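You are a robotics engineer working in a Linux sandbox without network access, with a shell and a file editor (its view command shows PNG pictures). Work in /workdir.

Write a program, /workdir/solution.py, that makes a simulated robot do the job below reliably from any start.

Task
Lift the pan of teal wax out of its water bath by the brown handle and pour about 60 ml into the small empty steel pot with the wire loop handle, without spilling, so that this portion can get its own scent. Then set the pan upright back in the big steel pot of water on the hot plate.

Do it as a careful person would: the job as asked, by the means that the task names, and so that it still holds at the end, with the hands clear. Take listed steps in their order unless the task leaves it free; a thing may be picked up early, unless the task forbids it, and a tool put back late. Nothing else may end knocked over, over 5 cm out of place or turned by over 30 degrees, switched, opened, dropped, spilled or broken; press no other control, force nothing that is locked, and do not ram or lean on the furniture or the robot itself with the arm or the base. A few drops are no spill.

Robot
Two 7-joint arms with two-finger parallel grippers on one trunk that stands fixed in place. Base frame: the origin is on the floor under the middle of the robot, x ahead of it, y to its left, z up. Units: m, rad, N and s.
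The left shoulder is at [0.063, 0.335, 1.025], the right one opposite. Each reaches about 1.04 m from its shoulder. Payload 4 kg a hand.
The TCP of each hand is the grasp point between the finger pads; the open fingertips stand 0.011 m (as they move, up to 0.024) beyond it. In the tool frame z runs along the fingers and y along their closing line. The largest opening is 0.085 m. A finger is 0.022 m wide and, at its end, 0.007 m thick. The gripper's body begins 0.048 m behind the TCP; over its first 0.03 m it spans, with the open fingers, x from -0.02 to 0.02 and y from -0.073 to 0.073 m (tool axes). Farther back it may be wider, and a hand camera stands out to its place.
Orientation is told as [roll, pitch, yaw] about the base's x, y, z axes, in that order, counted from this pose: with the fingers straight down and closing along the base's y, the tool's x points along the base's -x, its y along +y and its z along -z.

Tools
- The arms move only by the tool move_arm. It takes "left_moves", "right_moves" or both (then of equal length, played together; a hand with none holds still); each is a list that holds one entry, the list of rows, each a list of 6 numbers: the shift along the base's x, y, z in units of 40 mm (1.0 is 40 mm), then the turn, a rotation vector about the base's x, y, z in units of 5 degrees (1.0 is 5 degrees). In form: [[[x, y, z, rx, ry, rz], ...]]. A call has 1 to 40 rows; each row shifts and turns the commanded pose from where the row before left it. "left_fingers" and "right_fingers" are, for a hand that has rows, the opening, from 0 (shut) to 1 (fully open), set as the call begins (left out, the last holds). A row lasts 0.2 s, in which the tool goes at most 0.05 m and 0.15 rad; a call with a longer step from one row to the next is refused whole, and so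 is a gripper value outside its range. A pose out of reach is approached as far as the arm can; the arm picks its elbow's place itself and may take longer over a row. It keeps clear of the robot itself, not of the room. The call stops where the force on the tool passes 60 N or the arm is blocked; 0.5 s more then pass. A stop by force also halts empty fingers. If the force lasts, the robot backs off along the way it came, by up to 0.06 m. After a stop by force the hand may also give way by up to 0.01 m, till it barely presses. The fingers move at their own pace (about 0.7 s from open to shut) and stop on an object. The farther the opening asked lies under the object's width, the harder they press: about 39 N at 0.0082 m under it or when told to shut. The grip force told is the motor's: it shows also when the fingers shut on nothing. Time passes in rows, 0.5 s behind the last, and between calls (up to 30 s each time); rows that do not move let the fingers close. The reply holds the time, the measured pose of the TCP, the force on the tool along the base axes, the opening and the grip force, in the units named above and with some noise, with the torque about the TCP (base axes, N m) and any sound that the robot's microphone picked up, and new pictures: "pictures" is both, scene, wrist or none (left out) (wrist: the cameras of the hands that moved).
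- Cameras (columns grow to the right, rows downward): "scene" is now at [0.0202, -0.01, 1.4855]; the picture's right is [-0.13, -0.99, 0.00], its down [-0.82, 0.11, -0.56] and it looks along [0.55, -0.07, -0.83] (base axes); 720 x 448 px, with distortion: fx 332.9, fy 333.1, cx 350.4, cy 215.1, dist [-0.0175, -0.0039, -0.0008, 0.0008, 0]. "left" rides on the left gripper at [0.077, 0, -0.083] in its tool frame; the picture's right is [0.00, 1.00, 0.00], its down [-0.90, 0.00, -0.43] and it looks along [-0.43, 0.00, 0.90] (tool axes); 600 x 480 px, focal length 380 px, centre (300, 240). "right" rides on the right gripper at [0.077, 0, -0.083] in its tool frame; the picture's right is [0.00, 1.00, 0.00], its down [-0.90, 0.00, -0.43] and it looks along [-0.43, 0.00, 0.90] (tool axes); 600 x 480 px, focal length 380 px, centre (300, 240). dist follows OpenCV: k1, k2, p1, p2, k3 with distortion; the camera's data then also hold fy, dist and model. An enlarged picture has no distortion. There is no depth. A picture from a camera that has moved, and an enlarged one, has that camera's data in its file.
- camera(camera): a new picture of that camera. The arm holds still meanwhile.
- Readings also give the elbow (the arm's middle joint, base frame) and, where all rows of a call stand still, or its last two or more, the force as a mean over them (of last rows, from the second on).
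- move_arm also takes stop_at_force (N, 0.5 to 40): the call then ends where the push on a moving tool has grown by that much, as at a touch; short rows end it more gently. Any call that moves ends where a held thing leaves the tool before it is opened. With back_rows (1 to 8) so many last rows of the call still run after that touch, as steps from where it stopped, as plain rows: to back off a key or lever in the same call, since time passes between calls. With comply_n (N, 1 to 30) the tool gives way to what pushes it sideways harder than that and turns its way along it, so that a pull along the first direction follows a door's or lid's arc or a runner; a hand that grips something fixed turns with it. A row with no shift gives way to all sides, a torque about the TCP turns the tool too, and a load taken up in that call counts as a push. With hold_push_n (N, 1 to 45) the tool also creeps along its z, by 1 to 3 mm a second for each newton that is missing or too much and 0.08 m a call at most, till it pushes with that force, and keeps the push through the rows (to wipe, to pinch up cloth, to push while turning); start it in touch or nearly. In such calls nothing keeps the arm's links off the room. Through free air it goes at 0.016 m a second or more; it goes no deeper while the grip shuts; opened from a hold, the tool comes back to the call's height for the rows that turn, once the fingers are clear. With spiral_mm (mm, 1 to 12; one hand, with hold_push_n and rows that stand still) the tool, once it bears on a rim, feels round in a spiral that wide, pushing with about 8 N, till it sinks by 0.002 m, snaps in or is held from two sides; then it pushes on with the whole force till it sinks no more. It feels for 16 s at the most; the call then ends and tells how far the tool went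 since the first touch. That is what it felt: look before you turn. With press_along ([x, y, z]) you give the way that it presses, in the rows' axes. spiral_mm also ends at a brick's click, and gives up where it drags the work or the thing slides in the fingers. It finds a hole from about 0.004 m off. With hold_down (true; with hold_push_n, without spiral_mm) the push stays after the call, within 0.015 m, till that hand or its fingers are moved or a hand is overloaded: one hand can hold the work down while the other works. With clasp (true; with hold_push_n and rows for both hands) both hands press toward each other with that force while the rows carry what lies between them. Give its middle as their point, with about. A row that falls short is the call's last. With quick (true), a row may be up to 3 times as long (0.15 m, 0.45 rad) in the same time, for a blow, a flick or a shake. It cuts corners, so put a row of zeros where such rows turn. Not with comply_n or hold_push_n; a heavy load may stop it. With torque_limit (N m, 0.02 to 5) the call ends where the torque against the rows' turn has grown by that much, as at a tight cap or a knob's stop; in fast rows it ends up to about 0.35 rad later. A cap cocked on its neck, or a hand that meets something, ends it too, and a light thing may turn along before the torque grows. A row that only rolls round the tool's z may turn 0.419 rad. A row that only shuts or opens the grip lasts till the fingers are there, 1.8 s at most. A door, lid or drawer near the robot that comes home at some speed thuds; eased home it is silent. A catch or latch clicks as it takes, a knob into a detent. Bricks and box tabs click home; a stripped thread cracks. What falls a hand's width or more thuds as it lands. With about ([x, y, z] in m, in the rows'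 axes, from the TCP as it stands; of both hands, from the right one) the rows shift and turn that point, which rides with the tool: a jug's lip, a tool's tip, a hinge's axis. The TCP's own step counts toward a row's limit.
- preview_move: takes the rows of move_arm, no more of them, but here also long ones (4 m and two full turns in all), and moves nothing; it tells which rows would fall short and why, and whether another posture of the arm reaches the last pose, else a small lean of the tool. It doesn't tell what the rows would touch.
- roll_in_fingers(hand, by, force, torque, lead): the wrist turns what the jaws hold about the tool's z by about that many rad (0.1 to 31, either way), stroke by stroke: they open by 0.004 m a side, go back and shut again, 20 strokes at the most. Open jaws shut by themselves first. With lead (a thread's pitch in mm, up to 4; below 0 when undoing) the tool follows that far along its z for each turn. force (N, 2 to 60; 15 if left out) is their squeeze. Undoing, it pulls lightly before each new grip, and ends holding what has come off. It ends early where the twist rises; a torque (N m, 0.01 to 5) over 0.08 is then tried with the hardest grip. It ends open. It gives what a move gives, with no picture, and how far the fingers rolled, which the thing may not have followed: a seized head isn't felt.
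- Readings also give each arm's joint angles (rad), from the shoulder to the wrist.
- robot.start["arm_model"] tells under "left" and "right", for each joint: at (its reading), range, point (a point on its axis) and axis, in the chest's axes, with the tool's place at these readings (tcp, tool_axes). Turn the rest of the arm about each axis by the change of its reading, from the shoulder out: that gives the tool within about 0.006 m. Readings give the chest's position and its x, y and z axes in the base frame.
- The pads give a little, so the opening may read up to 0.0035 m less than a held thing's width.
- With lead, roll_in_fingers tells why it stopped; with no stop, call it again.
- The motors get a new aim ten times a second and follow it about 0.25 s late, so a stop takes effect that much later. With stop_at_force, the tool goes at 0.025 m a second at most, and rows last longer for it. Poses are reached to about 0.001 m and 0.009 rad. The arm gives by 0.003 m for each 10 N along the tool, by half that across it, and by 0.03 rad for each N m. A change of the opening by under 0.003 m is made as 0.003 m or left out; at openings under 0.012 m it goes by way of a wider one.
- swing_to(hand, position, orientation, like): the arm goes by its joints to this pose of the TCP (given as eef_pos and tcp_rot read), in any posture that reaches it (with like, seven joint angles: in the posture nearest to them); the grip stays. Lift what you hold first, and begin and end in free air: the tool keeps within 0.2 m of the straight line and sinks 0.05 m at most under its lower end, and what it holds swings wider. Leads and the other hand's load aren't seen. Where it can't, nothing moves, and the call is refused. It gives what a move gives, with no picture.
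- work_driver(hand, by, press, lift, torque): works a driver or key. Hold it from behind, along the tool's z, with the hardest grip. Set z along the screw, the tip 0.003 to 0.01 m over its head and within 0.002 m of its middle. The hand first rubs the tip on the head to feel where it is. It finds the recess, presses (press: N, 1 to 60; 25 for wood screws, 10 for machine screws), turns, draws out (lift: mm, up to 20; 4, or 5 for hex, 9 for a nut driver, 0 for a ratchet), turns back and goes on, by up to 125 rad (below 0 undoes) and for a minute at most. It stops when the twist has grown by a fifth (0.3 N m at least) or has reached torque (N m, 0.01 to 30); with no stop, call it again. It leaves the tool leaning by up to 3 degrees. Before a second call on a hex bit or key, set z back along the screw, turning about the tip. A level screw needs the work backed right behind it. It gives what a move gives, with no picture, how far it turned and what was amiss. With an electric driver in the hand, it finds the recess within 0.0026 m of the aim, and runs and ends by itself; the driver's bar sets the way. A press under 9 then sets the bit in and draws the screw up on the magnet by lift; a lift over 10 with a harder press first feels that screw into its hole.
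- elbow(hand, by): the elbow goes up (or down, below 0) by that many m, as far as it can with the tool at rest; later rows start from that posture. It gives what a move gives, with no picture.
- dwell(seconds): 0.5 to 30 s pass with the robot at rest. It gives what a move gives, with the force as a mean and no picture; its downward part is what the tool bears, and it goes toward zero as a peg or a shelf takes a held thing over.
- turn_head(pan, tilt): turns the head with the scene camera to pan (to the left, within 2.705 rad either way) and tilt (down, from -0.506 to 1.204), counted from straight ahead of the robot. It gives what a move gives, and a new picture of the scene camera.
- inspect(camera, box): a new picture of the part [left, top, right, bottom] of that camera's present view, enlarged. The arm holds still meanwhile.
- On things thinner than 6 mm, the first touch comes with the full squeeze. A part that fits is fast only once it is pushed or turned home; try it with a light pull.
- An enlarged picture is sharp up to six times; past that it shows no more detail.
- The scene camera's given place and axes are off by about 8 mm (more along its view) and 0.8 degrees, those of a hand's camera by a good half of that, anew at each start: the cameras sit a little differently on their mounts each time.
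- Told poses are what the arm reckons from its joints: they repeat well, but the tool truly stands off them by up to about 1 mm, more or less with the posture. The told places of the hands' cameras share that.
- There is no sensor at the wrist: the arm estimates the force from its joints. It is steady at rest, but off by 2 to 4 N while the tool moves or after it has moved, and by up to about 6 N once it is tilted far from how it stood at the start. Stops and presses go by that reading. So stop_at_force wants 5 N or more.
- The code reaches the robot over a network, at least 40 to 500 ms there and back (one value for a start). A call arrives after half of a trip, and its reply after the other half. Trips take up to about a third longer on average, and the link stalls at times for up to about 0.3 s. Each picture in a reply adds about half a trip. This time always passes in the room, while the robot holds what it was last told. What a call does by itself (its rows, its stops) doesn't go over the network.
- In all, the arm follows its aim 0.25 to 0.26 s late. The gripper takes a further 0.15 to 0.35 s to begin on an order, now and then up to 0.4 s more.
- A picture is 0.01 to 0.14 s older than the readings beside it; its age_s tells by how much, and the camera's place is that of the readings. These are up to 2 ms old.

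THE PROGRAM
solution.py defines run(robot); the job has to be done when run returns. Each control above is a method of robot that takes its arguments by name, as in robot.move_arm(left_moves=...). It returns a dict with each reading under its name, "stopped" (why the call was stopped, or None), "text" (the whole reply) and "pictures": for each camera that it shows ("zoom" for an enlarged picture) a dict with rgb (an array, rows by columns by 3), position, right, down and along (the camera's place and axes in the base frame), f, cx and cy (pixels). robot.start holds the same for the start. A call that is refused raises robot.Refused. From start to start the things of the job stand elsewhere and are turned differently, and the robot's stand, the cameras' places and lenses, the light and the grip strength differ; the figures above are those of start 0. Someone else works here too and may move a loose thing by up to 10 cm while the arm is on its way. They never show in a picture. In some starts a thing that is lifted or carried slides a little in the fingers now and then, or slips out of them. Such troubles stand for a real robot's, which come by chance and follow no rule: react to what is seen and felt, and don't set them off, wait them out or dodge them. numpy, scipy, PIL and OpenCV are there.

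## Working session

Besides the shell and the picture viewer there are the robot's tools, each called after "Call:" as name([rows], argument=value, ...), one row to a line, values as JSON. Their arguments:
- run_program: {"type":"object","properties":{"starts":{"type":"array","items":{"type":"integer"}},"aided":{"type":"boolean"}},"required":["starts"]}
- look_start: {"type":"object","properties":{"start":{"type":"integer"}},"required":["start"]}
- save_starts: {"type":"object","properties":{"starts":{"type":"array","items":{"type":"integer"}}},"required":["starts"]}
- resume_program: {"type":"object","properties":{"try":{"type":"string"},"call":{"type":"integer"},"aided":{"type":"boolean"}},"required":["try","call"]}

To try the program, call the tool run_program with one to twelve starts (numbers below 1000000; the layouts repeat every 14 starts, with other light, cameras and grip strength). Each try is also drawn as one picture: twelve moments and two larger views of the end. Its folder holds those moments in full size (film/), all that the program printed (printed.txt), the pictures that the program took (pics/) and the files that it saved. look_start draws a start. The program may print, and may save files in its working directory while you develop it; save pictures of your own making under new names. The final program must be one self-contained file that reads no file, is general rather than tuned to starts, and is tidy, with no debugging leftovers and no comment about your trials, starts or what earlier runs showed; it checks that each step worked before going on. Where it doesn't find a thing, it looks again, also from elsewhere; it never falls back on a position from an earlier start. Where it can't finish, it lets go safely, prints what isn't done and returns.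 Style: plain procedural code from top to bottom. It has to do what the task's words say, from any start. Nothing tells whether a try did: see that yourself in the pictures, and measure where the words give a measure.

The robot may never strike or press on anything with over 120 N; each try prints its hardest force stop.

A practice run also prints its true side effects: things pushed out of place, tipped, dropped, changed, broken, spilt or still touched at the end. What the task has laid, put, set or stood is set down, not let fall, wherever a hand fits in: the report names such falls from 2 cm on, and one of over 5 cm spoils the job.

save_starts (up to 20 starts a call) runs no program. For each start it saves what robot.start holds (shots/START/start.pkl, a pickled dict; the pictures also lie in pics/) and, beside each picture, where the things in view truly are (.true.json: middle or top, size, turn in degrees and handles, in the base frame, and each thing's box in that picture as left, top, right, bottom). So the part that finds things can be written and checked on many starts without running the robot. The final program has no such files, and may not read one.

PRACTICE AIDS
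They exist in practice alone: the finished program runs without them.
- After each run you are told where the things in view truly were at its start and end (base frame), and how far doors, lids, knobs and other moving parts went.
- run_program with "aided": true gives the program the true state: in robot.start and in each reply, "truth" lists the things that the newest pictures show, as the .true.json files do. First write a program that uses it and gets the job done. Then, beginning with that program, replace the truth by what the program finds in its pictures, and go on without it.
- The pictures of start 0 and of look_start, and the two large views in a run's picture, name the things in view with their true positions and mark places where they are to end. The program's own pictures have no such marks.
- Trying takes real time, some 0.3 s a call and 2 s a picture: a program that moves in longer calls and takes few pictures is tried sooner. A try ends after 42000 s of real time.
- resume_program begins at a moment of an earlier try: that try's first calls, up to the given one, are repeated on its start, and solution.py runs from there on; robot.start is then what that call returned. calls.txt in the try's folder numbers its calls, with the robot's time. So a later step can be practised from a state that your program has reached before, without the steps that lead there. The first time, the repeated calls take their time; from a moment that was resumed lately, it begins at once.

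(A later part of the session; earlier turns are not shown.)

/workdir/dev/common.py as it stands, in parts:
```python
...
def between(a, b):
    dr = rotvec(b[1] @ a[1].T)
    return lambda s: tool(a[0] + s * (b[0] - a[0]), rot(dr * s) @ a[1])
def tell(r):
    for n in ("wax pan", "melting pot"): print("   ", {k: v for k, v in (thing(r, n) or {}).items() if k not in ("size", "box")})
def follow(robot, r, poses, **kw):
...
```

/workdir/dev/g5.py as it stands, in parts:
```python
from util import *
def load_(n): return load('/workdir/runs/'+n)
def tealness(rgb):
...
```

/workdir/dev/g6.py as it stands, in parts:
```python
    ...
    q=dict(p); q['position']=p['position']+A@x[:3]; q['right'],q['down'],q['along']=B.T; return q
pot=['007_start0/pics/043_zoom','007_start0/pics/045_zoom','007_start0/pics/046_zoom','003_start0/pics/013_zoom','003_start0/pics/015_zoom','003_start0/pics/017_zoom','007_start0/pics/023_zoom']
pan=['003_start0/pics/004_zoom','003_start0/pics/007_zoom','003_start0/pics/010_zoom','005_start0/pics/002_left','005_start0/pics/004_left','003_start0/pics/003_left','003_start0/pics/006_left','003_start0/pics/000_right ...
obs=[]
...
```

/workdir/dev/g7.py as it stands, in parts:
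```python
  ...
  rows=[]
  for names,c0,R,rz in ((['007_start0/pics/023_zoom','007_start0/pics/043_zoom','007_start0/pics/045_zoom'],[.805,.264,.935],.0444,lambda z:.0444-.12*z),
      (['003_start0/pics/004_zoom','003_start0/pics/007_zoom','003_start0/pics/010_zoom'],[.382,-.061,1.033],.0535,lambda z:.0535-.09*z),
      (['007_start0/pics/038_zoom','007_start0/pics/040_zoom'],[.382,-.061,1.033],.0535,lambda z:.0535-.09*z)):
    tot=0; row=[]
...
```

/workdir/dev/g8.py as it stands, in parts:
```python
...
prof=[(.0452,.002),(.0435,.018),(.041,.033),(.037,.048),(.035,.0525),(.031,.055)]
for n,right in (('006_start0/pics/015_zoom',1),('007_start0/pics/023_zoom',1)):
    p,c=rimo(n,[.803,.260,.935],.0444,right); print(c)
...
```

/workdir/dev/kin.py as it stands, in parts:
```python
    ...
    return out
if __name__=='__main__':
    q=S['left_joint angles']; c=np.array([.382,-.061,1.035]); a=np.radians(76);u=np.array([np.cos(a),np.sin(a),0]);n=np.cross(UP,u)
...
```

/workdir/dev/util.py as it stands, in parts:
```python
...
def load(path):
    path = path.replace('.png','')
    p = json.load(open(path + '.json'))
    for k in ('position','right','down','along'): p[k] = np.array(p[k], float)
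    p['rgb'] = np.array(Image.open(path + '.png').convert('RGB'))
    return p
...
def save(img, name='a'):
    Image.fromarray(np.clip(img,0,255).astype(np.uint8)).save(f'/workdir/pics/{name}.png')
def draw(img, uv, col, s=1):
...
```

View /workdir/pics/a.png

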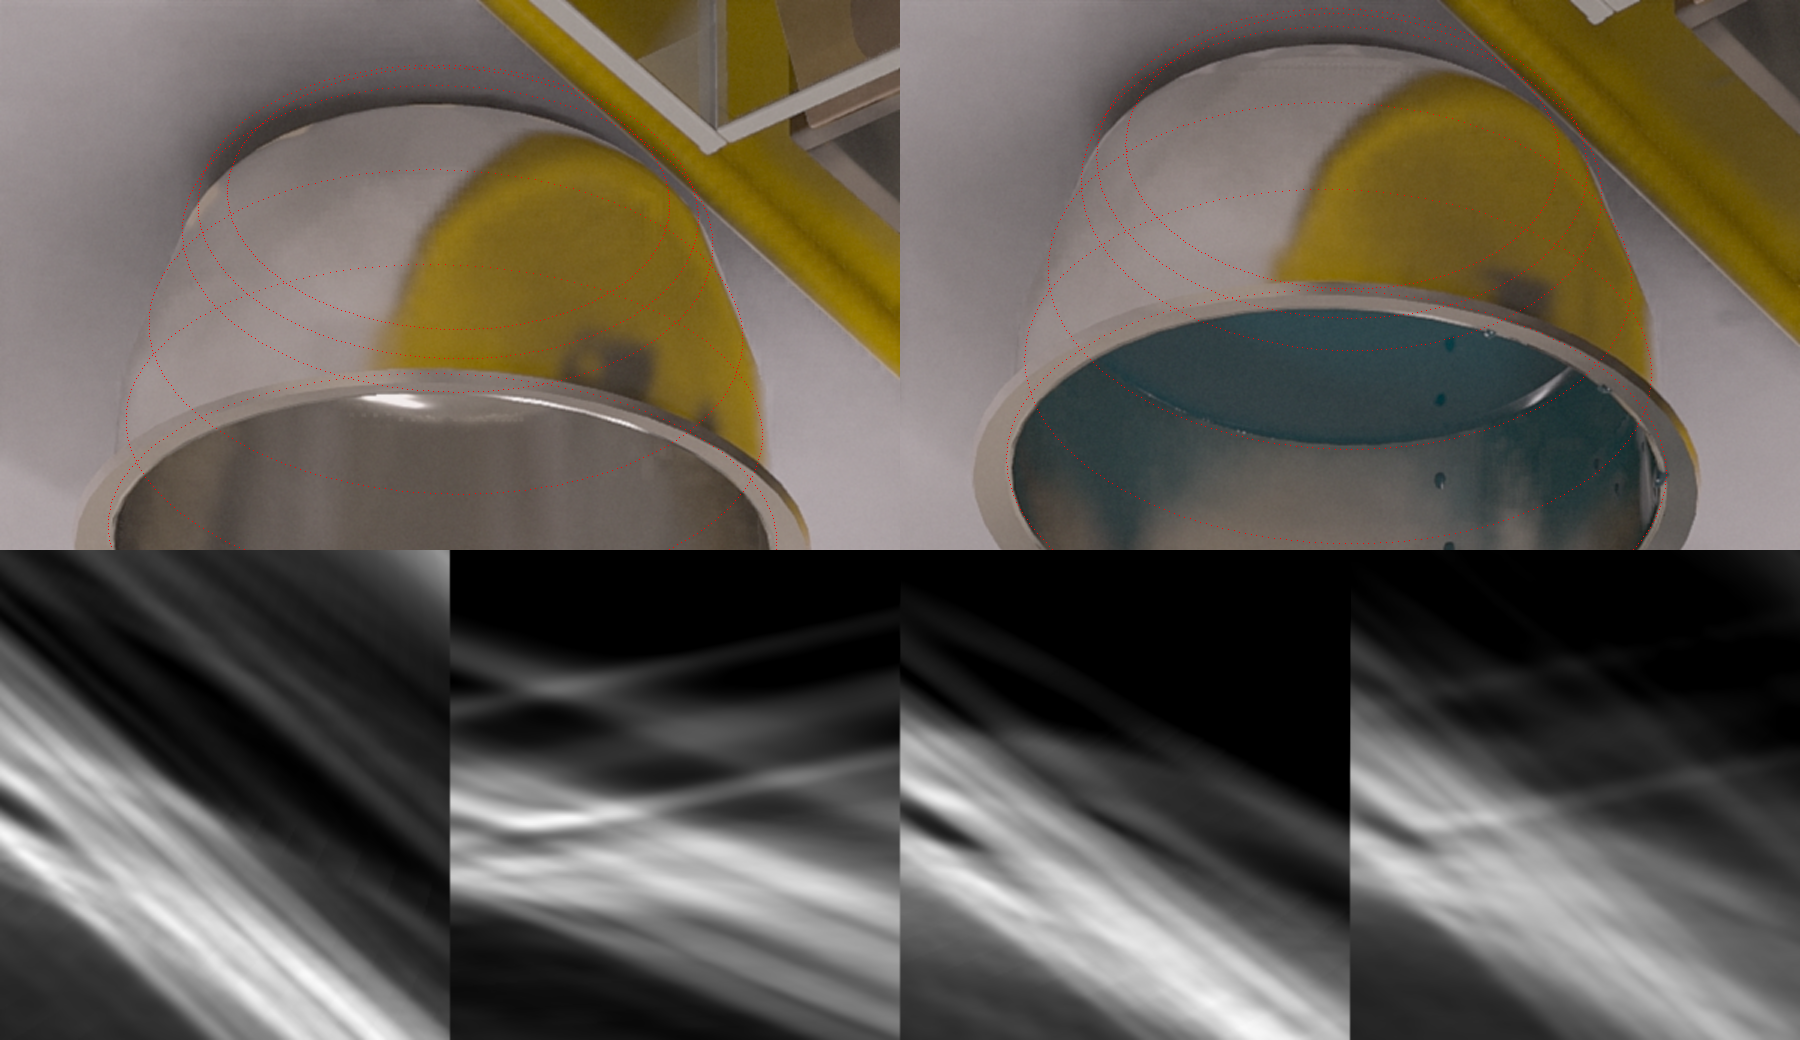

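```bash
cd /workdir/dev
cat > ../solution.py <<'EOF'
"""Pour about 60 ml of wax from the pan in the water bath into the small steel pot.

The left hand does the job and measures with its own camera. A pose is a pair (position, axes).
The pan's pose has its origin in the middle of the rim, x toward the handle and z out of the opening.
"""
import cv2
import numpy as np
from scipy import ndimage
from scipy.optimize import least_squares
from scipy.spatial.transform import Rotation

PORTION = 60.0              # ml
SHORT_BY = 5.0              # ml; a portion that lacks more than this is topped up

# Inner walls as (depth under the rim, radius), and other sizes of the vessels, in m.
PAN_WALL = np.array([(0, 0.0535), (0.030, 0.0518), (0.075, 0.0446), (0.078, 0.042)])
POT_WALL = np.array([(0, 0.0445), (0.018, 0.0430), (0.033, 0.0399), (0.045, 0.0355), (0.0495, 0.030)])
PAN_RIM, PAN_LIP = PAN_WALL[0, 1], 0.0565
POT_RIM, POT_FLANGE = POT_WALL[0, 1], 0.0500
BATH_RIM, BATH_FLANGE = 0.0790, 0.0855
HANDLE_SPAN, HANDLE_TOP = (0.072, 0.155), 0.008
POT_UNDER_PAN = 0.099       # the small pot's rim lies this far under the rim of the pan in its bath
BATH_UNDER_PAN = 0.008

GRIP_AT = 0.108             # from the pan's middle along the handle
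GRIP_SLANT = np.radians(35)
OPEN = 0.7
LIFT = 0.13
SEAT_OFFSET = 0.012         # the pan stands off the bath's middle so that the fingers clear its rim
OVER_LIP = 0.0              # ml that still stand above the lip when the pour is cut

UP = np.array([0.0, 0.0, 1.0])
FINGERS_DOWN = np.diag([-1.0, 1.0, -1.0])


class Trouble(Exception):
    """A step did not work."""


class Dropped(Trouble):
    """The pan is no longer in the hand."""


# ---------------------------------------------------------------- geometry

def unit(v):
    return v / np.linalg.norm(v, axis=-1, keepdims=True)


def turn(vector):
    return Rotation.from_rotvec(vector).as_matrix()


def turn_between(a, b):
    return Rotation.from_matrix(b @ a.T).as_rotvec()


def level_direction(angle):
    return np.array([np.cos(angle), np.sin(angle), 0.0])


def bearing(v):
    return np.arctan2(v[1], v[0])


def chain(a, b):
    return a[0] + a[1] @ b[0], a[1] @ b[1]


def inverse(a):
    return -a[1].T @ a[0], a[1].T


def blend(a, b, s):
    return a[0] + s * (b[0] - a[0]), turn(s * turn_between(a[1], b[1])) @ a[1]


def raised(a, height):
    return a[0] + height * UP, a[1]


def axes_from(normal, toward):
    x = unit(toward - normal * (toward @ normal))
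    return np.column_stack([x, np.cross(normal, x), normal])


def slanted_tool(heading, slant):
    """Tool axes with the fingers pointing to this heading and down by slant, the camera on top."""
    z = level_direction(heading) * np.cos(slant) - UP * np.sin(slant)
    x = level_direction(heading) * np.sin(slant) + UP * np.cos(slant)
    return np.column_stack([x, np.cross(z, x), z])


def circle(centre, radius, normal=UP, count=180):
    angle = np.linspace(0, 2 * np.pi, count, endpoint=False)[:, None]
    x, y, _ = axes_from(normal, np.array([1.0, 0.0, 0.0])).T
    return centre + radius * (np.cos(angle) * x + np.sin(angle) * y)


# ---------------------------------------------------------------- volumes

def volume_under(wall, depth, tilt=0.0):
    """Millilitres under a level surface that meets the wall's low side at this depth."""
    step = 0.0001
    d = np.arange(step / 2, wall[-1, 0], step)
    radius = np.interp(d, *wall.T)
    edge = np.interp(depth, *wall.T) - (d - depth) / np.tan(max(tilt, 1e-6))
    t = np.clip(edge / radius, -1, 1)
    return 1e6 * step * np.sum(radius ** 2 * (np.arccos(t) - t * np.sqrt(1 - t ** 2)))


def tilt_that_keeps(millilitres):
    tilts = np.radians(np.arange(75, 5, -1.0))
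    return np.interp(millilitres, [volume_under(PAN_WALL, 0, t) for t in tilts], tilts)


# ---------------------------------------------------------------- pictures

def pinhole(pic, mount=np.eye(3)):
    """The picture without distortion, its axes corrected by the turn of the camera on its mount."""
    rgb = np.asarray(pic["rgb"])
    if "dist" in pic:
        told = np.array([[pic["f"], 0, pic["cx"]], [0, pic["fy"], pic["cy"]], [0, 0, 1]])
        square = np.array([[pic["f"], 0, pic["cx"]], [0, pic["f"], pic["cy"]], [0, 0, 1]])
        rgb = cv2.undistort(rgb, told, np.asarray(pic["dist"], float), None, square)
    axes = Rotation.from_matrix(np.column_stack([pic["right"], pic["down"], pic["along"]])).as_matrix()
    return {"rgb": rgb.astype(np.float32), "eye": np.asarray(pic["position"], float), "axes": axes @ mount,
            "f": pic["f"], "middle": np.array([pic["cx"], pic["cy"]])}


def project(pic, points):
    local = (points - pic["eye"]) @ pic["axes"]
    return pic["middle"] + pic["f"] * local[..., :2] / np.maximum(local[..., 2:], 1e-3)


def rays(pic, pixels):
    flat = (pixels - pic["middle"]) / pic["f"]
    return np.concatenate([flat, np.ones_like(flat[..., :1])], -1) @ pic["axes"].T


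def off_middle(pic, directions, centre, normal=UP):
    """How far from centre these lines of sight cross its plane."""
    reach = ((centre - pic["eye"]) @ normal) / (directions @ normal)
    return np.linalg.norm(pic["eye"] + directions * reach[..., None] - centre, axis=-1)


def in_picture(pic, pixels):
    return ((pixels > 2) & (pixels < np.array(pic["rgb"].shape[1::-1]) - 3)).all(-1)


def sample(image, pixels):
    pixels = pixels.astype(np.float32)
    return cv2.remap(image, pixels[..., 0], pixels[..., 1], cv2.INTER_LINEAR, borderMode=cv2.BORDER_REPLICATE)


def look(robot, camera, mount=np.eye(3)):
    return pinhole(robot.camera(camera=camera)["pictures"][camera], mount)


def look_closely(robot, camera, pic, points, mount=np.eye(3)):
    """An enlarged picture of the part of the present view pic that holds these points."""
    size = np.array(pic["rgb"].shape[1::-1])
    pixels = project(pic, points)
    low, high = pixels.min(0), pixels.max(0)
    half = size * np.clip(((high - low) / size).max(), 1 / 6, 1) / 2
    middle = np.clip((low + high) / 2, half, size - half)
    box = [int(round(v)) for v in np.r_[middle - half, middle + half]]
    return pinhole(robot.inspect(camera=camera, box=box)["pictures"]["zoom"], mount)


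def balanced(rgb):
    """The colours with the cast of the camera taken out, judged by the nearly grey parts."""
    rgb = cv2.GaussianBlur(rgb, (0, 0), 1.0)
    grey = rgb.mean(-1)
    plain = (np.ptp(rgb, axis=-1) < 0.22 * grey) & (grey > 60) & (grey < 235)
    if plain.sum() < 500:
        return rgb
    return rgb / np.median(rgb[plain] / grey[plain, None], axis=0)


def tealness(rgb):
    red, green, blue = np.moveaxis(balanced(rgb), -1, 0)
    return (np.minimum(green, blue) - red) / (np.maximum(green, blue) + 10)


def brownness(rgb):
    red, green, blue = np.moveaxis(balanced(rgb), -1, 0)
    excess = red - green
    hue = (green - blue) / np.maximum(excess, 1)
    return ((excess > 0.22 * red + 3) & (excess < 0.7 * red) & (hue > -0.2) & (hue < 0.5)).astype(np.float32)


def rim_points(pic, image, ring, search, sign):
    """The strongest outward edge of image within search pixels of each point of the ring."""
    pixels = project(pic, ring)
    along = np.roll(pixels, -1, 0) - np.roll(pixels, 1, 0)
    across = unit(along[:, ::-1] * [1, -1])
    across *= np.sign(np.sum(across * (pixels - pixels.mean(0)), 1))[:, None]
    offsets = np.arange(-search - 3, search + 3.01, 0.25)
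    grid = pixels[:, None] + offsets[:, None] * across[:, None]
    slope = ndimage.gaussian_filter1d(sample(image, grid), 4, axis=1, order=1)[:, 12:-12]
    best = (sign * slope if sign else np.abs(slope)).argmax(1)
    good = in_picture(pic, grid).all(1) & (best > 0) & (best < slope.shape[1] - 1)
    return grid[np.arange(len(ring)), best + 12][good]


def fit_teal_rim(pic, centre, normal, radius, search, may_tilt, hidden=None):
    """Fit the edge between a teal inside and its steel rim. Gives middle, normal and the share that fits."""
    teal = np.clip(tealness(pic["rgb"]), 0, 0.22)
    red = np.log(pic["rgb"][..., 0] + 60)
    per_metre = pic["f"] / np.linalg.norm(centre - pic["eye"])
    x, y, _ = axes_from(normal, np.array([1.0, 0.0, 0.0])).T
    first, state, share = normal, np.r_[centre, 0, 0], 0.0
    for image, width in ((-teal, search), (-teal, search / 3), (red, 0.0012), (red, 0.0008)):
        ring = circle(centre, radius, normal)
        directions = rays(pic, rim_points(pic, image, ring, max(2.0, width * per_metre), 1))
        if hidden is not None:
            directions = directions[~hidden(directions)]
        if len(directions) < 30:
            return centre, normal, 0.0

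        def misfit(s):
            tilted = unit(first + s[3] * x + s[4] * y)
            return np.r_[off_middle(pic, directions, s[:3], tilted) - radius, s[3:] * (1e-4 if may_tilt else 10)]

        fit = least_squares(misfit, state, loss="cauchy", f_scale=max(width / 8, 0.00015), x_scale=0.01)
        state = fit.x
        centre, normal = state[:3], unit(first + state[3] * x + state[4] * y)
        share = np.sum(np.abs(fit.fun[:-2]) < max(0.0005, 1 / per_metre)) / len(ring)
    return centre, normal, share


def pan_candidates(pic):
    """Rough middles of dark teal blobs, the largest first, taken to be as wide as the pan."""
    teal = tealness(pic["rgb"])
    bright = pic["rgb"].max(-1)
    mask = ((teal > 0.16) & (bright < np.percentile(bright, 85))).astype(np.uint8)
    mask = cv2.morphologyEx(mask, cv2.MORPH_OPEN, np.ones((3, 3), np.uint8))
    outlines = cv2.findContours(mask, cv2.RETR_EXTERNAL, cv2.CHAIN_APPROX_NONE)[0]
    middles = []
    for outline in sorted(outlines, key=cv2.contourArea, reverse=True)[:3]:
        if cv2.contourArea(outline) < 300:
            break
        directions = rays(pic, outline[:, 0].astype(float))
        flat = (directions[:, :2] / np.maximum(-directions[:, 2:], 0.05)).astype(np.float32)
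        middle, spread = cv2.minEnclosingCircle(flat * 1000)
        middles.append(pic["eye"] + np.r_[middle, -1000] * PAN_RIM / spread)
    return middles


def handle_direction(pic, centre):
    """The bearing of the brown handle from the pan's middle, or None."""
    angles = np.radians(np.arange(0, 360, 0.5))
    reach = np.linspace(*HANDLE_SPAN, 30)
    spokes = np.stack([np.cos(angles), np.sin(angles), 0 * angles], -1)
    pixels = project(pic, centre + HANDLE_TOP * UP + reach[:, None, None] * spokes)
    cover = (sample(brownness(pic["rgb"]), pixels) * in_picture(pic, pixels)).mean(0)
    bar = ndimage.uniform_filter1d(cover, 11, mode="wrap")
    score = bar - np.maximum(np.roll(bar, 30), np.roll(bar, -30))
    best = score.argmax()
    if score[best] < 0.4:
        return None
    near = np.arange(-24, 25)
    return angles[best] + np.radians(0.5) * np.average(near, weights=cover[(best + near) % len(cover)])


def ring_scores(pic, low, high, height, radii, cell):
    """For each place of a level grid: how well edges follow circles of these radii round it."""
    margin = max(radii) + 4 * cell
    xs, ys = (np.arange(low[i] - margin, high[i] + margin, cell) for i in (0, 1))
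    places = np.stack(np.meshgrid(xs, ys, [height], indexing="ij"), -1)[:, :, 0]
    pixels = project(pic, places)
    per_cell = cell * pic["f"] / np.linalg.norm(places.mean((0, 1)) - pic["eye"])
    grey = cv2.GaussianBlur(pic["rgb"].mean(-1), (0, 0), max(0.6, 0.4 * per_cell))
    top = np.log(sample(grey, pixels) + 20)
    gx, gy = np.gradient(top)
    weight = in_picture(pic, pixels) / (gx ** 2 + gy ** 2 + 0.02 ** 2)
    k = np.arange(-int(margin / cell), int(margin / cell) + 1) * cell
    kx, ky = np.meshgrid(k, k, indexing="ij")
    band = sum(np.exp(-0.5 * ((np.hypot(kx, ky) - radius) / (0.6 * cell)) ** 2) for radius in radii)
    band /= band.sum()
    twice = 2 * np.arctan2(ky, kx)
    score = (cv2.filter2D((gx ** 2 - gy ** 2) * weight, -1, band * np.cos(twice), borderType=cv2.BORDER_CONSTANT)
             + cv2.filter2D(2 * gx * gy * weight, -1, band * np.sin(twice), borderType=cv2.BORDER_CONSTANT))
    inside = ((places[..., :2] >= low[:2]) & (places[..., :2] <= high[:2])).all(-1)
    return places, score * inside


def find_ring(pic, near, within, radii, cell):
    """The middle of the best steel rim with these radii at the height of near, and its score."""
    best, best_score = near, -1.0
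    for lift in (0.0, -0.006, 0.006):
        places, score = ring_scores(pic, near - within, near + within, near[2] + lift, radii, cell)
        at = np.unravel_index(score.argmax(), score.shape)
        if score[at] > best_score:
            best, best_score = places[at], score[at]
    sight = best - pic["eye"]
    return pic["eye"] + sight * (near[2] - pic["eye"][2]) / sight[2], best_score


def wax_depth(pic, centre, normal, wall, between, hidden=None):
    """How far under the rim the level wax surface meets the wall, and how clearly that line stands out."""
    depths = np.arange(between[0] - 0.002, between[1] + 0.002, 0.0001)
    spokes = circle(np.zeros(3), 1.0, normal, 240)
    under_rim = depths[:, None] + np.interp(depths, *wall.T)[:, None] * spokes[:, 2] / normal[2]
    points = centre - under_rim[..., None] * normal + np.interp(under_rim, *wall.T)[..., None] * spokes
    directions = points - pic["eye"]
    pixels = project(pic, points)
    seen = in_picture(pic, pixels) & (off_middle(pic, directions, centre, normal) < wall[0, 1] - 0.002)
    if hidden is not None:
        seen &= ~hidden(directions)
    colours = np.log(sample(cv2.GaussianBlur(pic["rgb"], (0, 0), 0.8), pixels) + 8)
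    colours = ndimage.uniform_filter1d(colours, 5, axis=1, mode="wrap")
    change = np.linalg.norm(ndimage.gaussian_filter1d(colours, 3, axis=0, order=1), axis=-1)
    if seen.sum() < 20 * len(depths):
        return None, 0.0
    usual = np.median(change[seen])
    strength = np.sum(np.minimum(change / usual, 6) * seen, 1) / (seen.sum(1) + 5)
    strength = ndimage.gaussian_filter1d(strength, 3)[20:-20]
    best = strength.argmax()
    return depths[20 + best], strength[best] / np.median(strength)


# ---------------------------------------------------------------- motion

def tool_pose(reading, hand="left"):
    axes = Rotation.from_euler("xyz", reading[hand + "_tcp_rot"]).as_matrix() @ FINGERS_DOWN
    return np.array(reading[hand + "_eef_pos"], float), axes


def rows_through(start, poses):
    rows = []
    for pose in poses:
        shift, spin = pose[0] - start[0], turn_between(start[1], pose[1])
        rows.append([float(v) for v in np.r_[shift / 0.04, spin / np.radians(5)]])
        start = pose
    return rows


def row_count(a, b, step, spin):
    """Rows for an eased move from a to b whose longest row is about step m and spin rad."""
    most = max(np.linalg.norm(b[0] - a[0]) / step, np.linalg.norm(turn_between(a[1], b[1])) / spin)
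    return max(3, int(np.ceil(most * np.pi / 2)))


def eased(a, b, count):
    return [blend(a, b, 0.5 - 0.5 * np.cos(np.pi * k / count)) for k in range(1, count + 1)]


def play(robot, reading, poses, **options):
    """Lead the left tool through these poses, one a row."""
    rows = rows_through(tool_pose(reading), poses)
    for first in range(0, len(rows), 40):
        reading = robot.move_arm(left_moves=[rows[first:first + 40]], **options)
        if reading["stopped"]:
            break
    return reading


def arrived(reading, goal):
    now = tool_pose(reading)
    return np.linalg.norm(now[0] - goal[0]) < 0.006 and np.linalg.norm(turn_between(now[1], goal[1])) < 0.04


def move_hand(robot, reading, goal, step=0.045, **options):
    start = tool_pose(reading)
    reading = play(robot, reading, eased(start, goal, row_count(start, goal, step, 0.14)), **options)
    if not arrived(reading, goal):
        raise Trouble(f"the hand did not get to its place ({reading['stopped']})")
    return reading


def set_fingers(robot, opening):
    return robot.move_arm(left_moves=[[[0.0] * 6] * 5], left_fingers=opening)


def holds_handle(reading):
    return 0.010 < reading["left_width"] < 0.028 and reading["left_grip_force"] > 10


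def lead_pan(robot, reading, grip, poses, **options):
    """Lead the held pan through these poses. grip is the pan's pose in the tool's frame."""
    tool_poses = [chain(pose, inverse(grip)) for pose in poses]
    reading = play(robot, reading, tool_poses, **options)
    if not holds_handle(reading):
        raise Dropped("the pan left the fingers")
    if not arrived(reading, tool_poses[-1]) and "stop_at_force" not in options:
        raise Trouble(f"the pan did not get to its place ({reading['stopped']})")
    return reading


def carry(robot, reading, grip, goal, step=0.03, **options):
    start = chain(tool_pose(reading), grip)
    count = max(row_count(start, goal, step, 0.07),
                row_count(tool_pose(reading), chain(goal, inverse(grip)), step, 0.07))
    return lead_pan(robot, reading, grip, eased(start, goal, count), **options)


def pouring_pose(pot, way, tilt, back=0.0, lift=0.0):
    """The pan tilted with its lip over the pot's middle, its foot just above the level of the pot's rim.

    way is the heading of the fingers and how far to their right the lip lies; back draws the lip away.
    """
    heading, side = way
    flow = level_direction(heading - side)
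    tipped = turn(np.cross(UP, flow) * tilt)
    foot = 0.078 * np.cos(tilt) - 0.012 * np.sin(tilt)
    lip = pot - back * flow + (foot + 0.007 + lift) * UP
    return lip - PAN_LIP * tipped @ flow, tipped @ turn(UP * (heading + np.pi))


def looking_pose(pot, way):
    """The pan held aside so that the hand's camera sees the whole pot."""
    return pouring_pose(pot, way, np.radians(15), back=0.05, lift=0.03)


def choose_way(robot, pot, grip, tilts):
    """The way of pouring that the arm reaches with its elbow up and its wrist well bent."""
    model = robot.start["arm_model"]["left"]
    shoulder, elbow, wrist = np.array(model["point"])[[1, 3, 5]]
    upper, fore = np.linalg.norm(elbow - shoulder), np.linalg.norm(wrist - elbow)
    hand = np.linalg.norm(model["tcp"] - wrist)
    shoulder = shoulder + robot.start["chest position"]
    best, best_cost = None, np.inf
    for heading in bearing(pot - shoulder) - np.radians(np.arange(5, 56, 5)):
        for side in np.radians(np.arange(40, 86, 5)):
            way = (heading, side)
            cost = 0.3 * abs(heading - side + np.radians(95)) + 0.3 * abs(side - np.radians(50))
            for pose in [looking_pose(pot, way)] + [pouring_pose(pot, way, tilt) for tilt in tilts]:
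                place, axes = chain(pose, inverse(grip))
                span = place - hand * axes[:, 2] - shoulder
                length = np.linalg.norm(span)
                if length > upper + fore - 0.004:
                    cost = np.inf
                    break
                along = (upper ** 2 - fore ** 2 + length ** 2) / (2 * length)
                bent = axes_from(span / length, UP) @ [np.sqrt(upper ** 2 - along ** 2), 0, along]
                wrist_bend = np.arccos(unit(span - bent) @ axes[:, 2])
                cost += 2 * max(0, 0.55 - wrist_bend) + 10 * max(0, length - upper - fore + 0.05)
            if cost < best_cost:
                best, best_cost = way, cost
    if best is None:
        raise Trouble("the small pot is out of reach")
    return best
EOF
cp ../solution.py lib1.py
cat > t1.py <<'EOF'
import sys,json,glob,pickle,time; sys.path.insert(0,'/workdir')
from PIL import Image
from solution import *
np.set_printoptions(precision=4, suppress=True, linewidth=170)
def raw(path):
    path=path.replace('.png','')
    if not path.startswith('/'): path='/workdir/runs/'+path
    p=json.load(open(path+'.json')); p['rgb']=np.array(Image.open(path+'.png').convert('RGB')); return p
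def P(path,mount=np.eye(3)): return pinhole(raw(path),mount)
def save(img,name='a'): Image.fromarray(np.clip(img,0,255).astype(np.uint8)).save(f'/workdir/pics/{name}.png')
def layout(i):
    T={}
    for f in glob.glob(f'/workdir/shots/{i%14}/pics/*.true.json'):
        for t in json.load(open(f))['things']: T[t['name']]=t
    w,m=T['wax pan'],T['melting pot']
    c=np.array(w['centre'])-.0535*level_direction(np.radians(w['yaw']));c[2]=1.033
    s=np.array(m['centre'])-.045*level_direction(np.radians(m['yaw']));s[2]=.934
    return c,s,np.array(T['steel pot']['centre'])*[1,1,0]+[0,0,1.025]
if __name__=='__main__':
    print([ (t,round(volume_under(PAN_WALL,0,np.radians(t)))) for t in (30,35,38,39,40,43,46,46.5,50,55)])
    print([round(volume_under(PAN_WALL,d)) for d in (.039,.047)],[round(volume_under(POT_WALL,d)) for d in (.033,.035,0)])
    for n in ('003_start0/pics/004_zoom','003_start0/pics/007_zoom','003_start0/pics/010_zoom','005_start0/pics/004_left','005_start0/pics/002_left','007_start0/pics/038_zoom','007_start0/pics/040_zoom'):
        p=P(n); t=time.time(); c,nn,sh=fit_teal_rim(p,np.array([.382,-.061,1.033]),UP,PAN_RIM,.01,False); c2,n2,sh2=fit_teal_rim(p,c,UP,PAN_RIM,.003,True)
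        d=wax_depth(p,c,UP,PAN_WALL,(.022,.058)); print(n,c,round(sh,2),n2,np.array(d),round(volume_under(PAN_WALL,d[0])),handle_direction(p,c),round(time.time()-t,2))
    for n in ('007_start0/pics/023_zoom','007_start0/pics/043_zoom','007_start0/pics/045_zoom','007_start0/pics/046_zoom'):
        p=P(n); c,nn,sh=fit_teal_rim(p,np.array([.805,.264,.934]),UP,POT_RIM,.008,False); d=wax_depth(p,c,UP,POT_WALL,(.02,.046)); print(n,c,round(sh,2),np.array(d),round(volume_under(POT_WALL,d[0])))
    for i in range(14):
        c,s,b=layout(i); p=P(f'/workdir/shots/{i}/pics/000_scene'); C=pan_candidates(p)
        c1,_,sh=fit_teal_rim(p,C[0],UP,PAN_RIM,.01,False); h=handle_direction(p,c1)
        print(i,len(C),C[0]-c,c1-c,round(sh,2),h and round(np.degrees(h),1))
EOF
python3 t1.py
```

```text
[(30, 347), (35, 298), (38, 267), (39, 256), (40, 246), (43, 215), (46, 186), (46.5, 182), (50, 152), (55, 115)]
[273, 211] [69, 59, 258]
003_start0/pics/004_zoom [ 0.384  -0.0594  1.0311] 0.99 [0.011  0.0016 0.9999] [0.0392 2.3024] 271 None 0.19
003_start0/pics/007_zoom [ 0.3836 -0.0608  1.0307] 1.0 [0.0067 0.0011 1.    ] [0.039  2.8895] 273 None 0.2
003_start0/pics/010_zoom [ 0.3852 -0.0598  1.0324] 1.0 [0.0028 0.0029 1.    ] [0.0395 3.776 ] 269 None 0.19
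005_start0/pics/004_left [ 0.3845 -0.0605  1.0306] 1.0 [0.0057 0.0009 1.    ] [0.0386 3.2693] 276 1.3218664588473124 0.19
005_start0/pics/002_left [ 0.3836 -0.0611  1.0298] 1.0 [0.0086 0.0011 1.    ] [0.0378 2.1062] 283 1.3205328150736932 0.19
007_start0/pics/038_zoom [ 0.384  -0.0596  1.0308] 0.99 [0.0064 0.0017 1.    ] [0.0233 4.8997] 404 None 0.19
007_start0/pics/040_zoom [ 0.3841 -0.0585  1.0313] 0.92 [0.0096 0.0057 0.9999] [0.0239 3.8351] 398 None 0.18
007_start0/pics/023_zoom [0.8047 0.2629 0.9384] 0.76 [0.0328 4.7227] 70
007_start0/pics/043_zoom [0.8052 0.2661 0.9327] 0.98 [0.033  3.1671] 69
007_start0/pics/045_zoom [0.8056 0.2659 0.9325] 0.94 [0.0331 5.1495] 68
007_start0/pics/046_zoom [0.8059 0.2656 0.9322] 0.94 [0.0335 3.7362] 66
0 2 [ 0.0098 -0.0132  0.0025] [ 0.0112 -0.0136  0.0024] 0.99 78.9
1 2 [ 0.0027 -0.0072 -0.0328] [ 0.0024 -0.0076 -0.0315] 1.0 77.1
2 2 [ 0.0086  0.0096 -0.0183] [ 0.0104  0.0089 -0.0191] 1.0 78.5
3 2 [ 0.01   -0.0048 -0.    ] [ 0.0093 -0.0049  0.0025] 1.0 77.3
4 2 [ 0.0176 -0.0117 -0.0026] [ 0.0182 -0.0118 -0.0018] 1.0 78.6
5 2 [ 0.0065  0.0096 -0.0065] [ 0.0095  0.0093 -0.0083] 0.97 77.0
6 2 [-0.      0.0011 -0.0016] [-0.0003  0.0009  0.    ] 1.0 78.9
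7 2 [ 0.0049  0.0047 -0.0089] [ 0.0048  0.0046 -0.0072] 1.0 78.0
8 2 [ 0.0053  0.0036 -0.0049] [ 0.0048  0.0033 -0.0025] 1.0 77.1
9 2 [-0.0083  0.0122  0.0014] [-0.0088  0.0121  0.0031] 1.0 77.5
10 2 [-0.0155  0.0071 -0.0012] [-0.0158  0.0068  0.0009] 1.0 77.9
11 2 [ 0.018  0.005 -0.012] [ 0.017   0.0049 -0.0098] 1.0 77.3
12 1 [0.0172 0.0043 0.0094] [0.0213 0.0036 0.0069] 0.99 78.3
13 2 [ 0.0017 -0.0035 -0.025 ] [ 0.0013 -0.0036 -0.0226] 1.0 77.8
```

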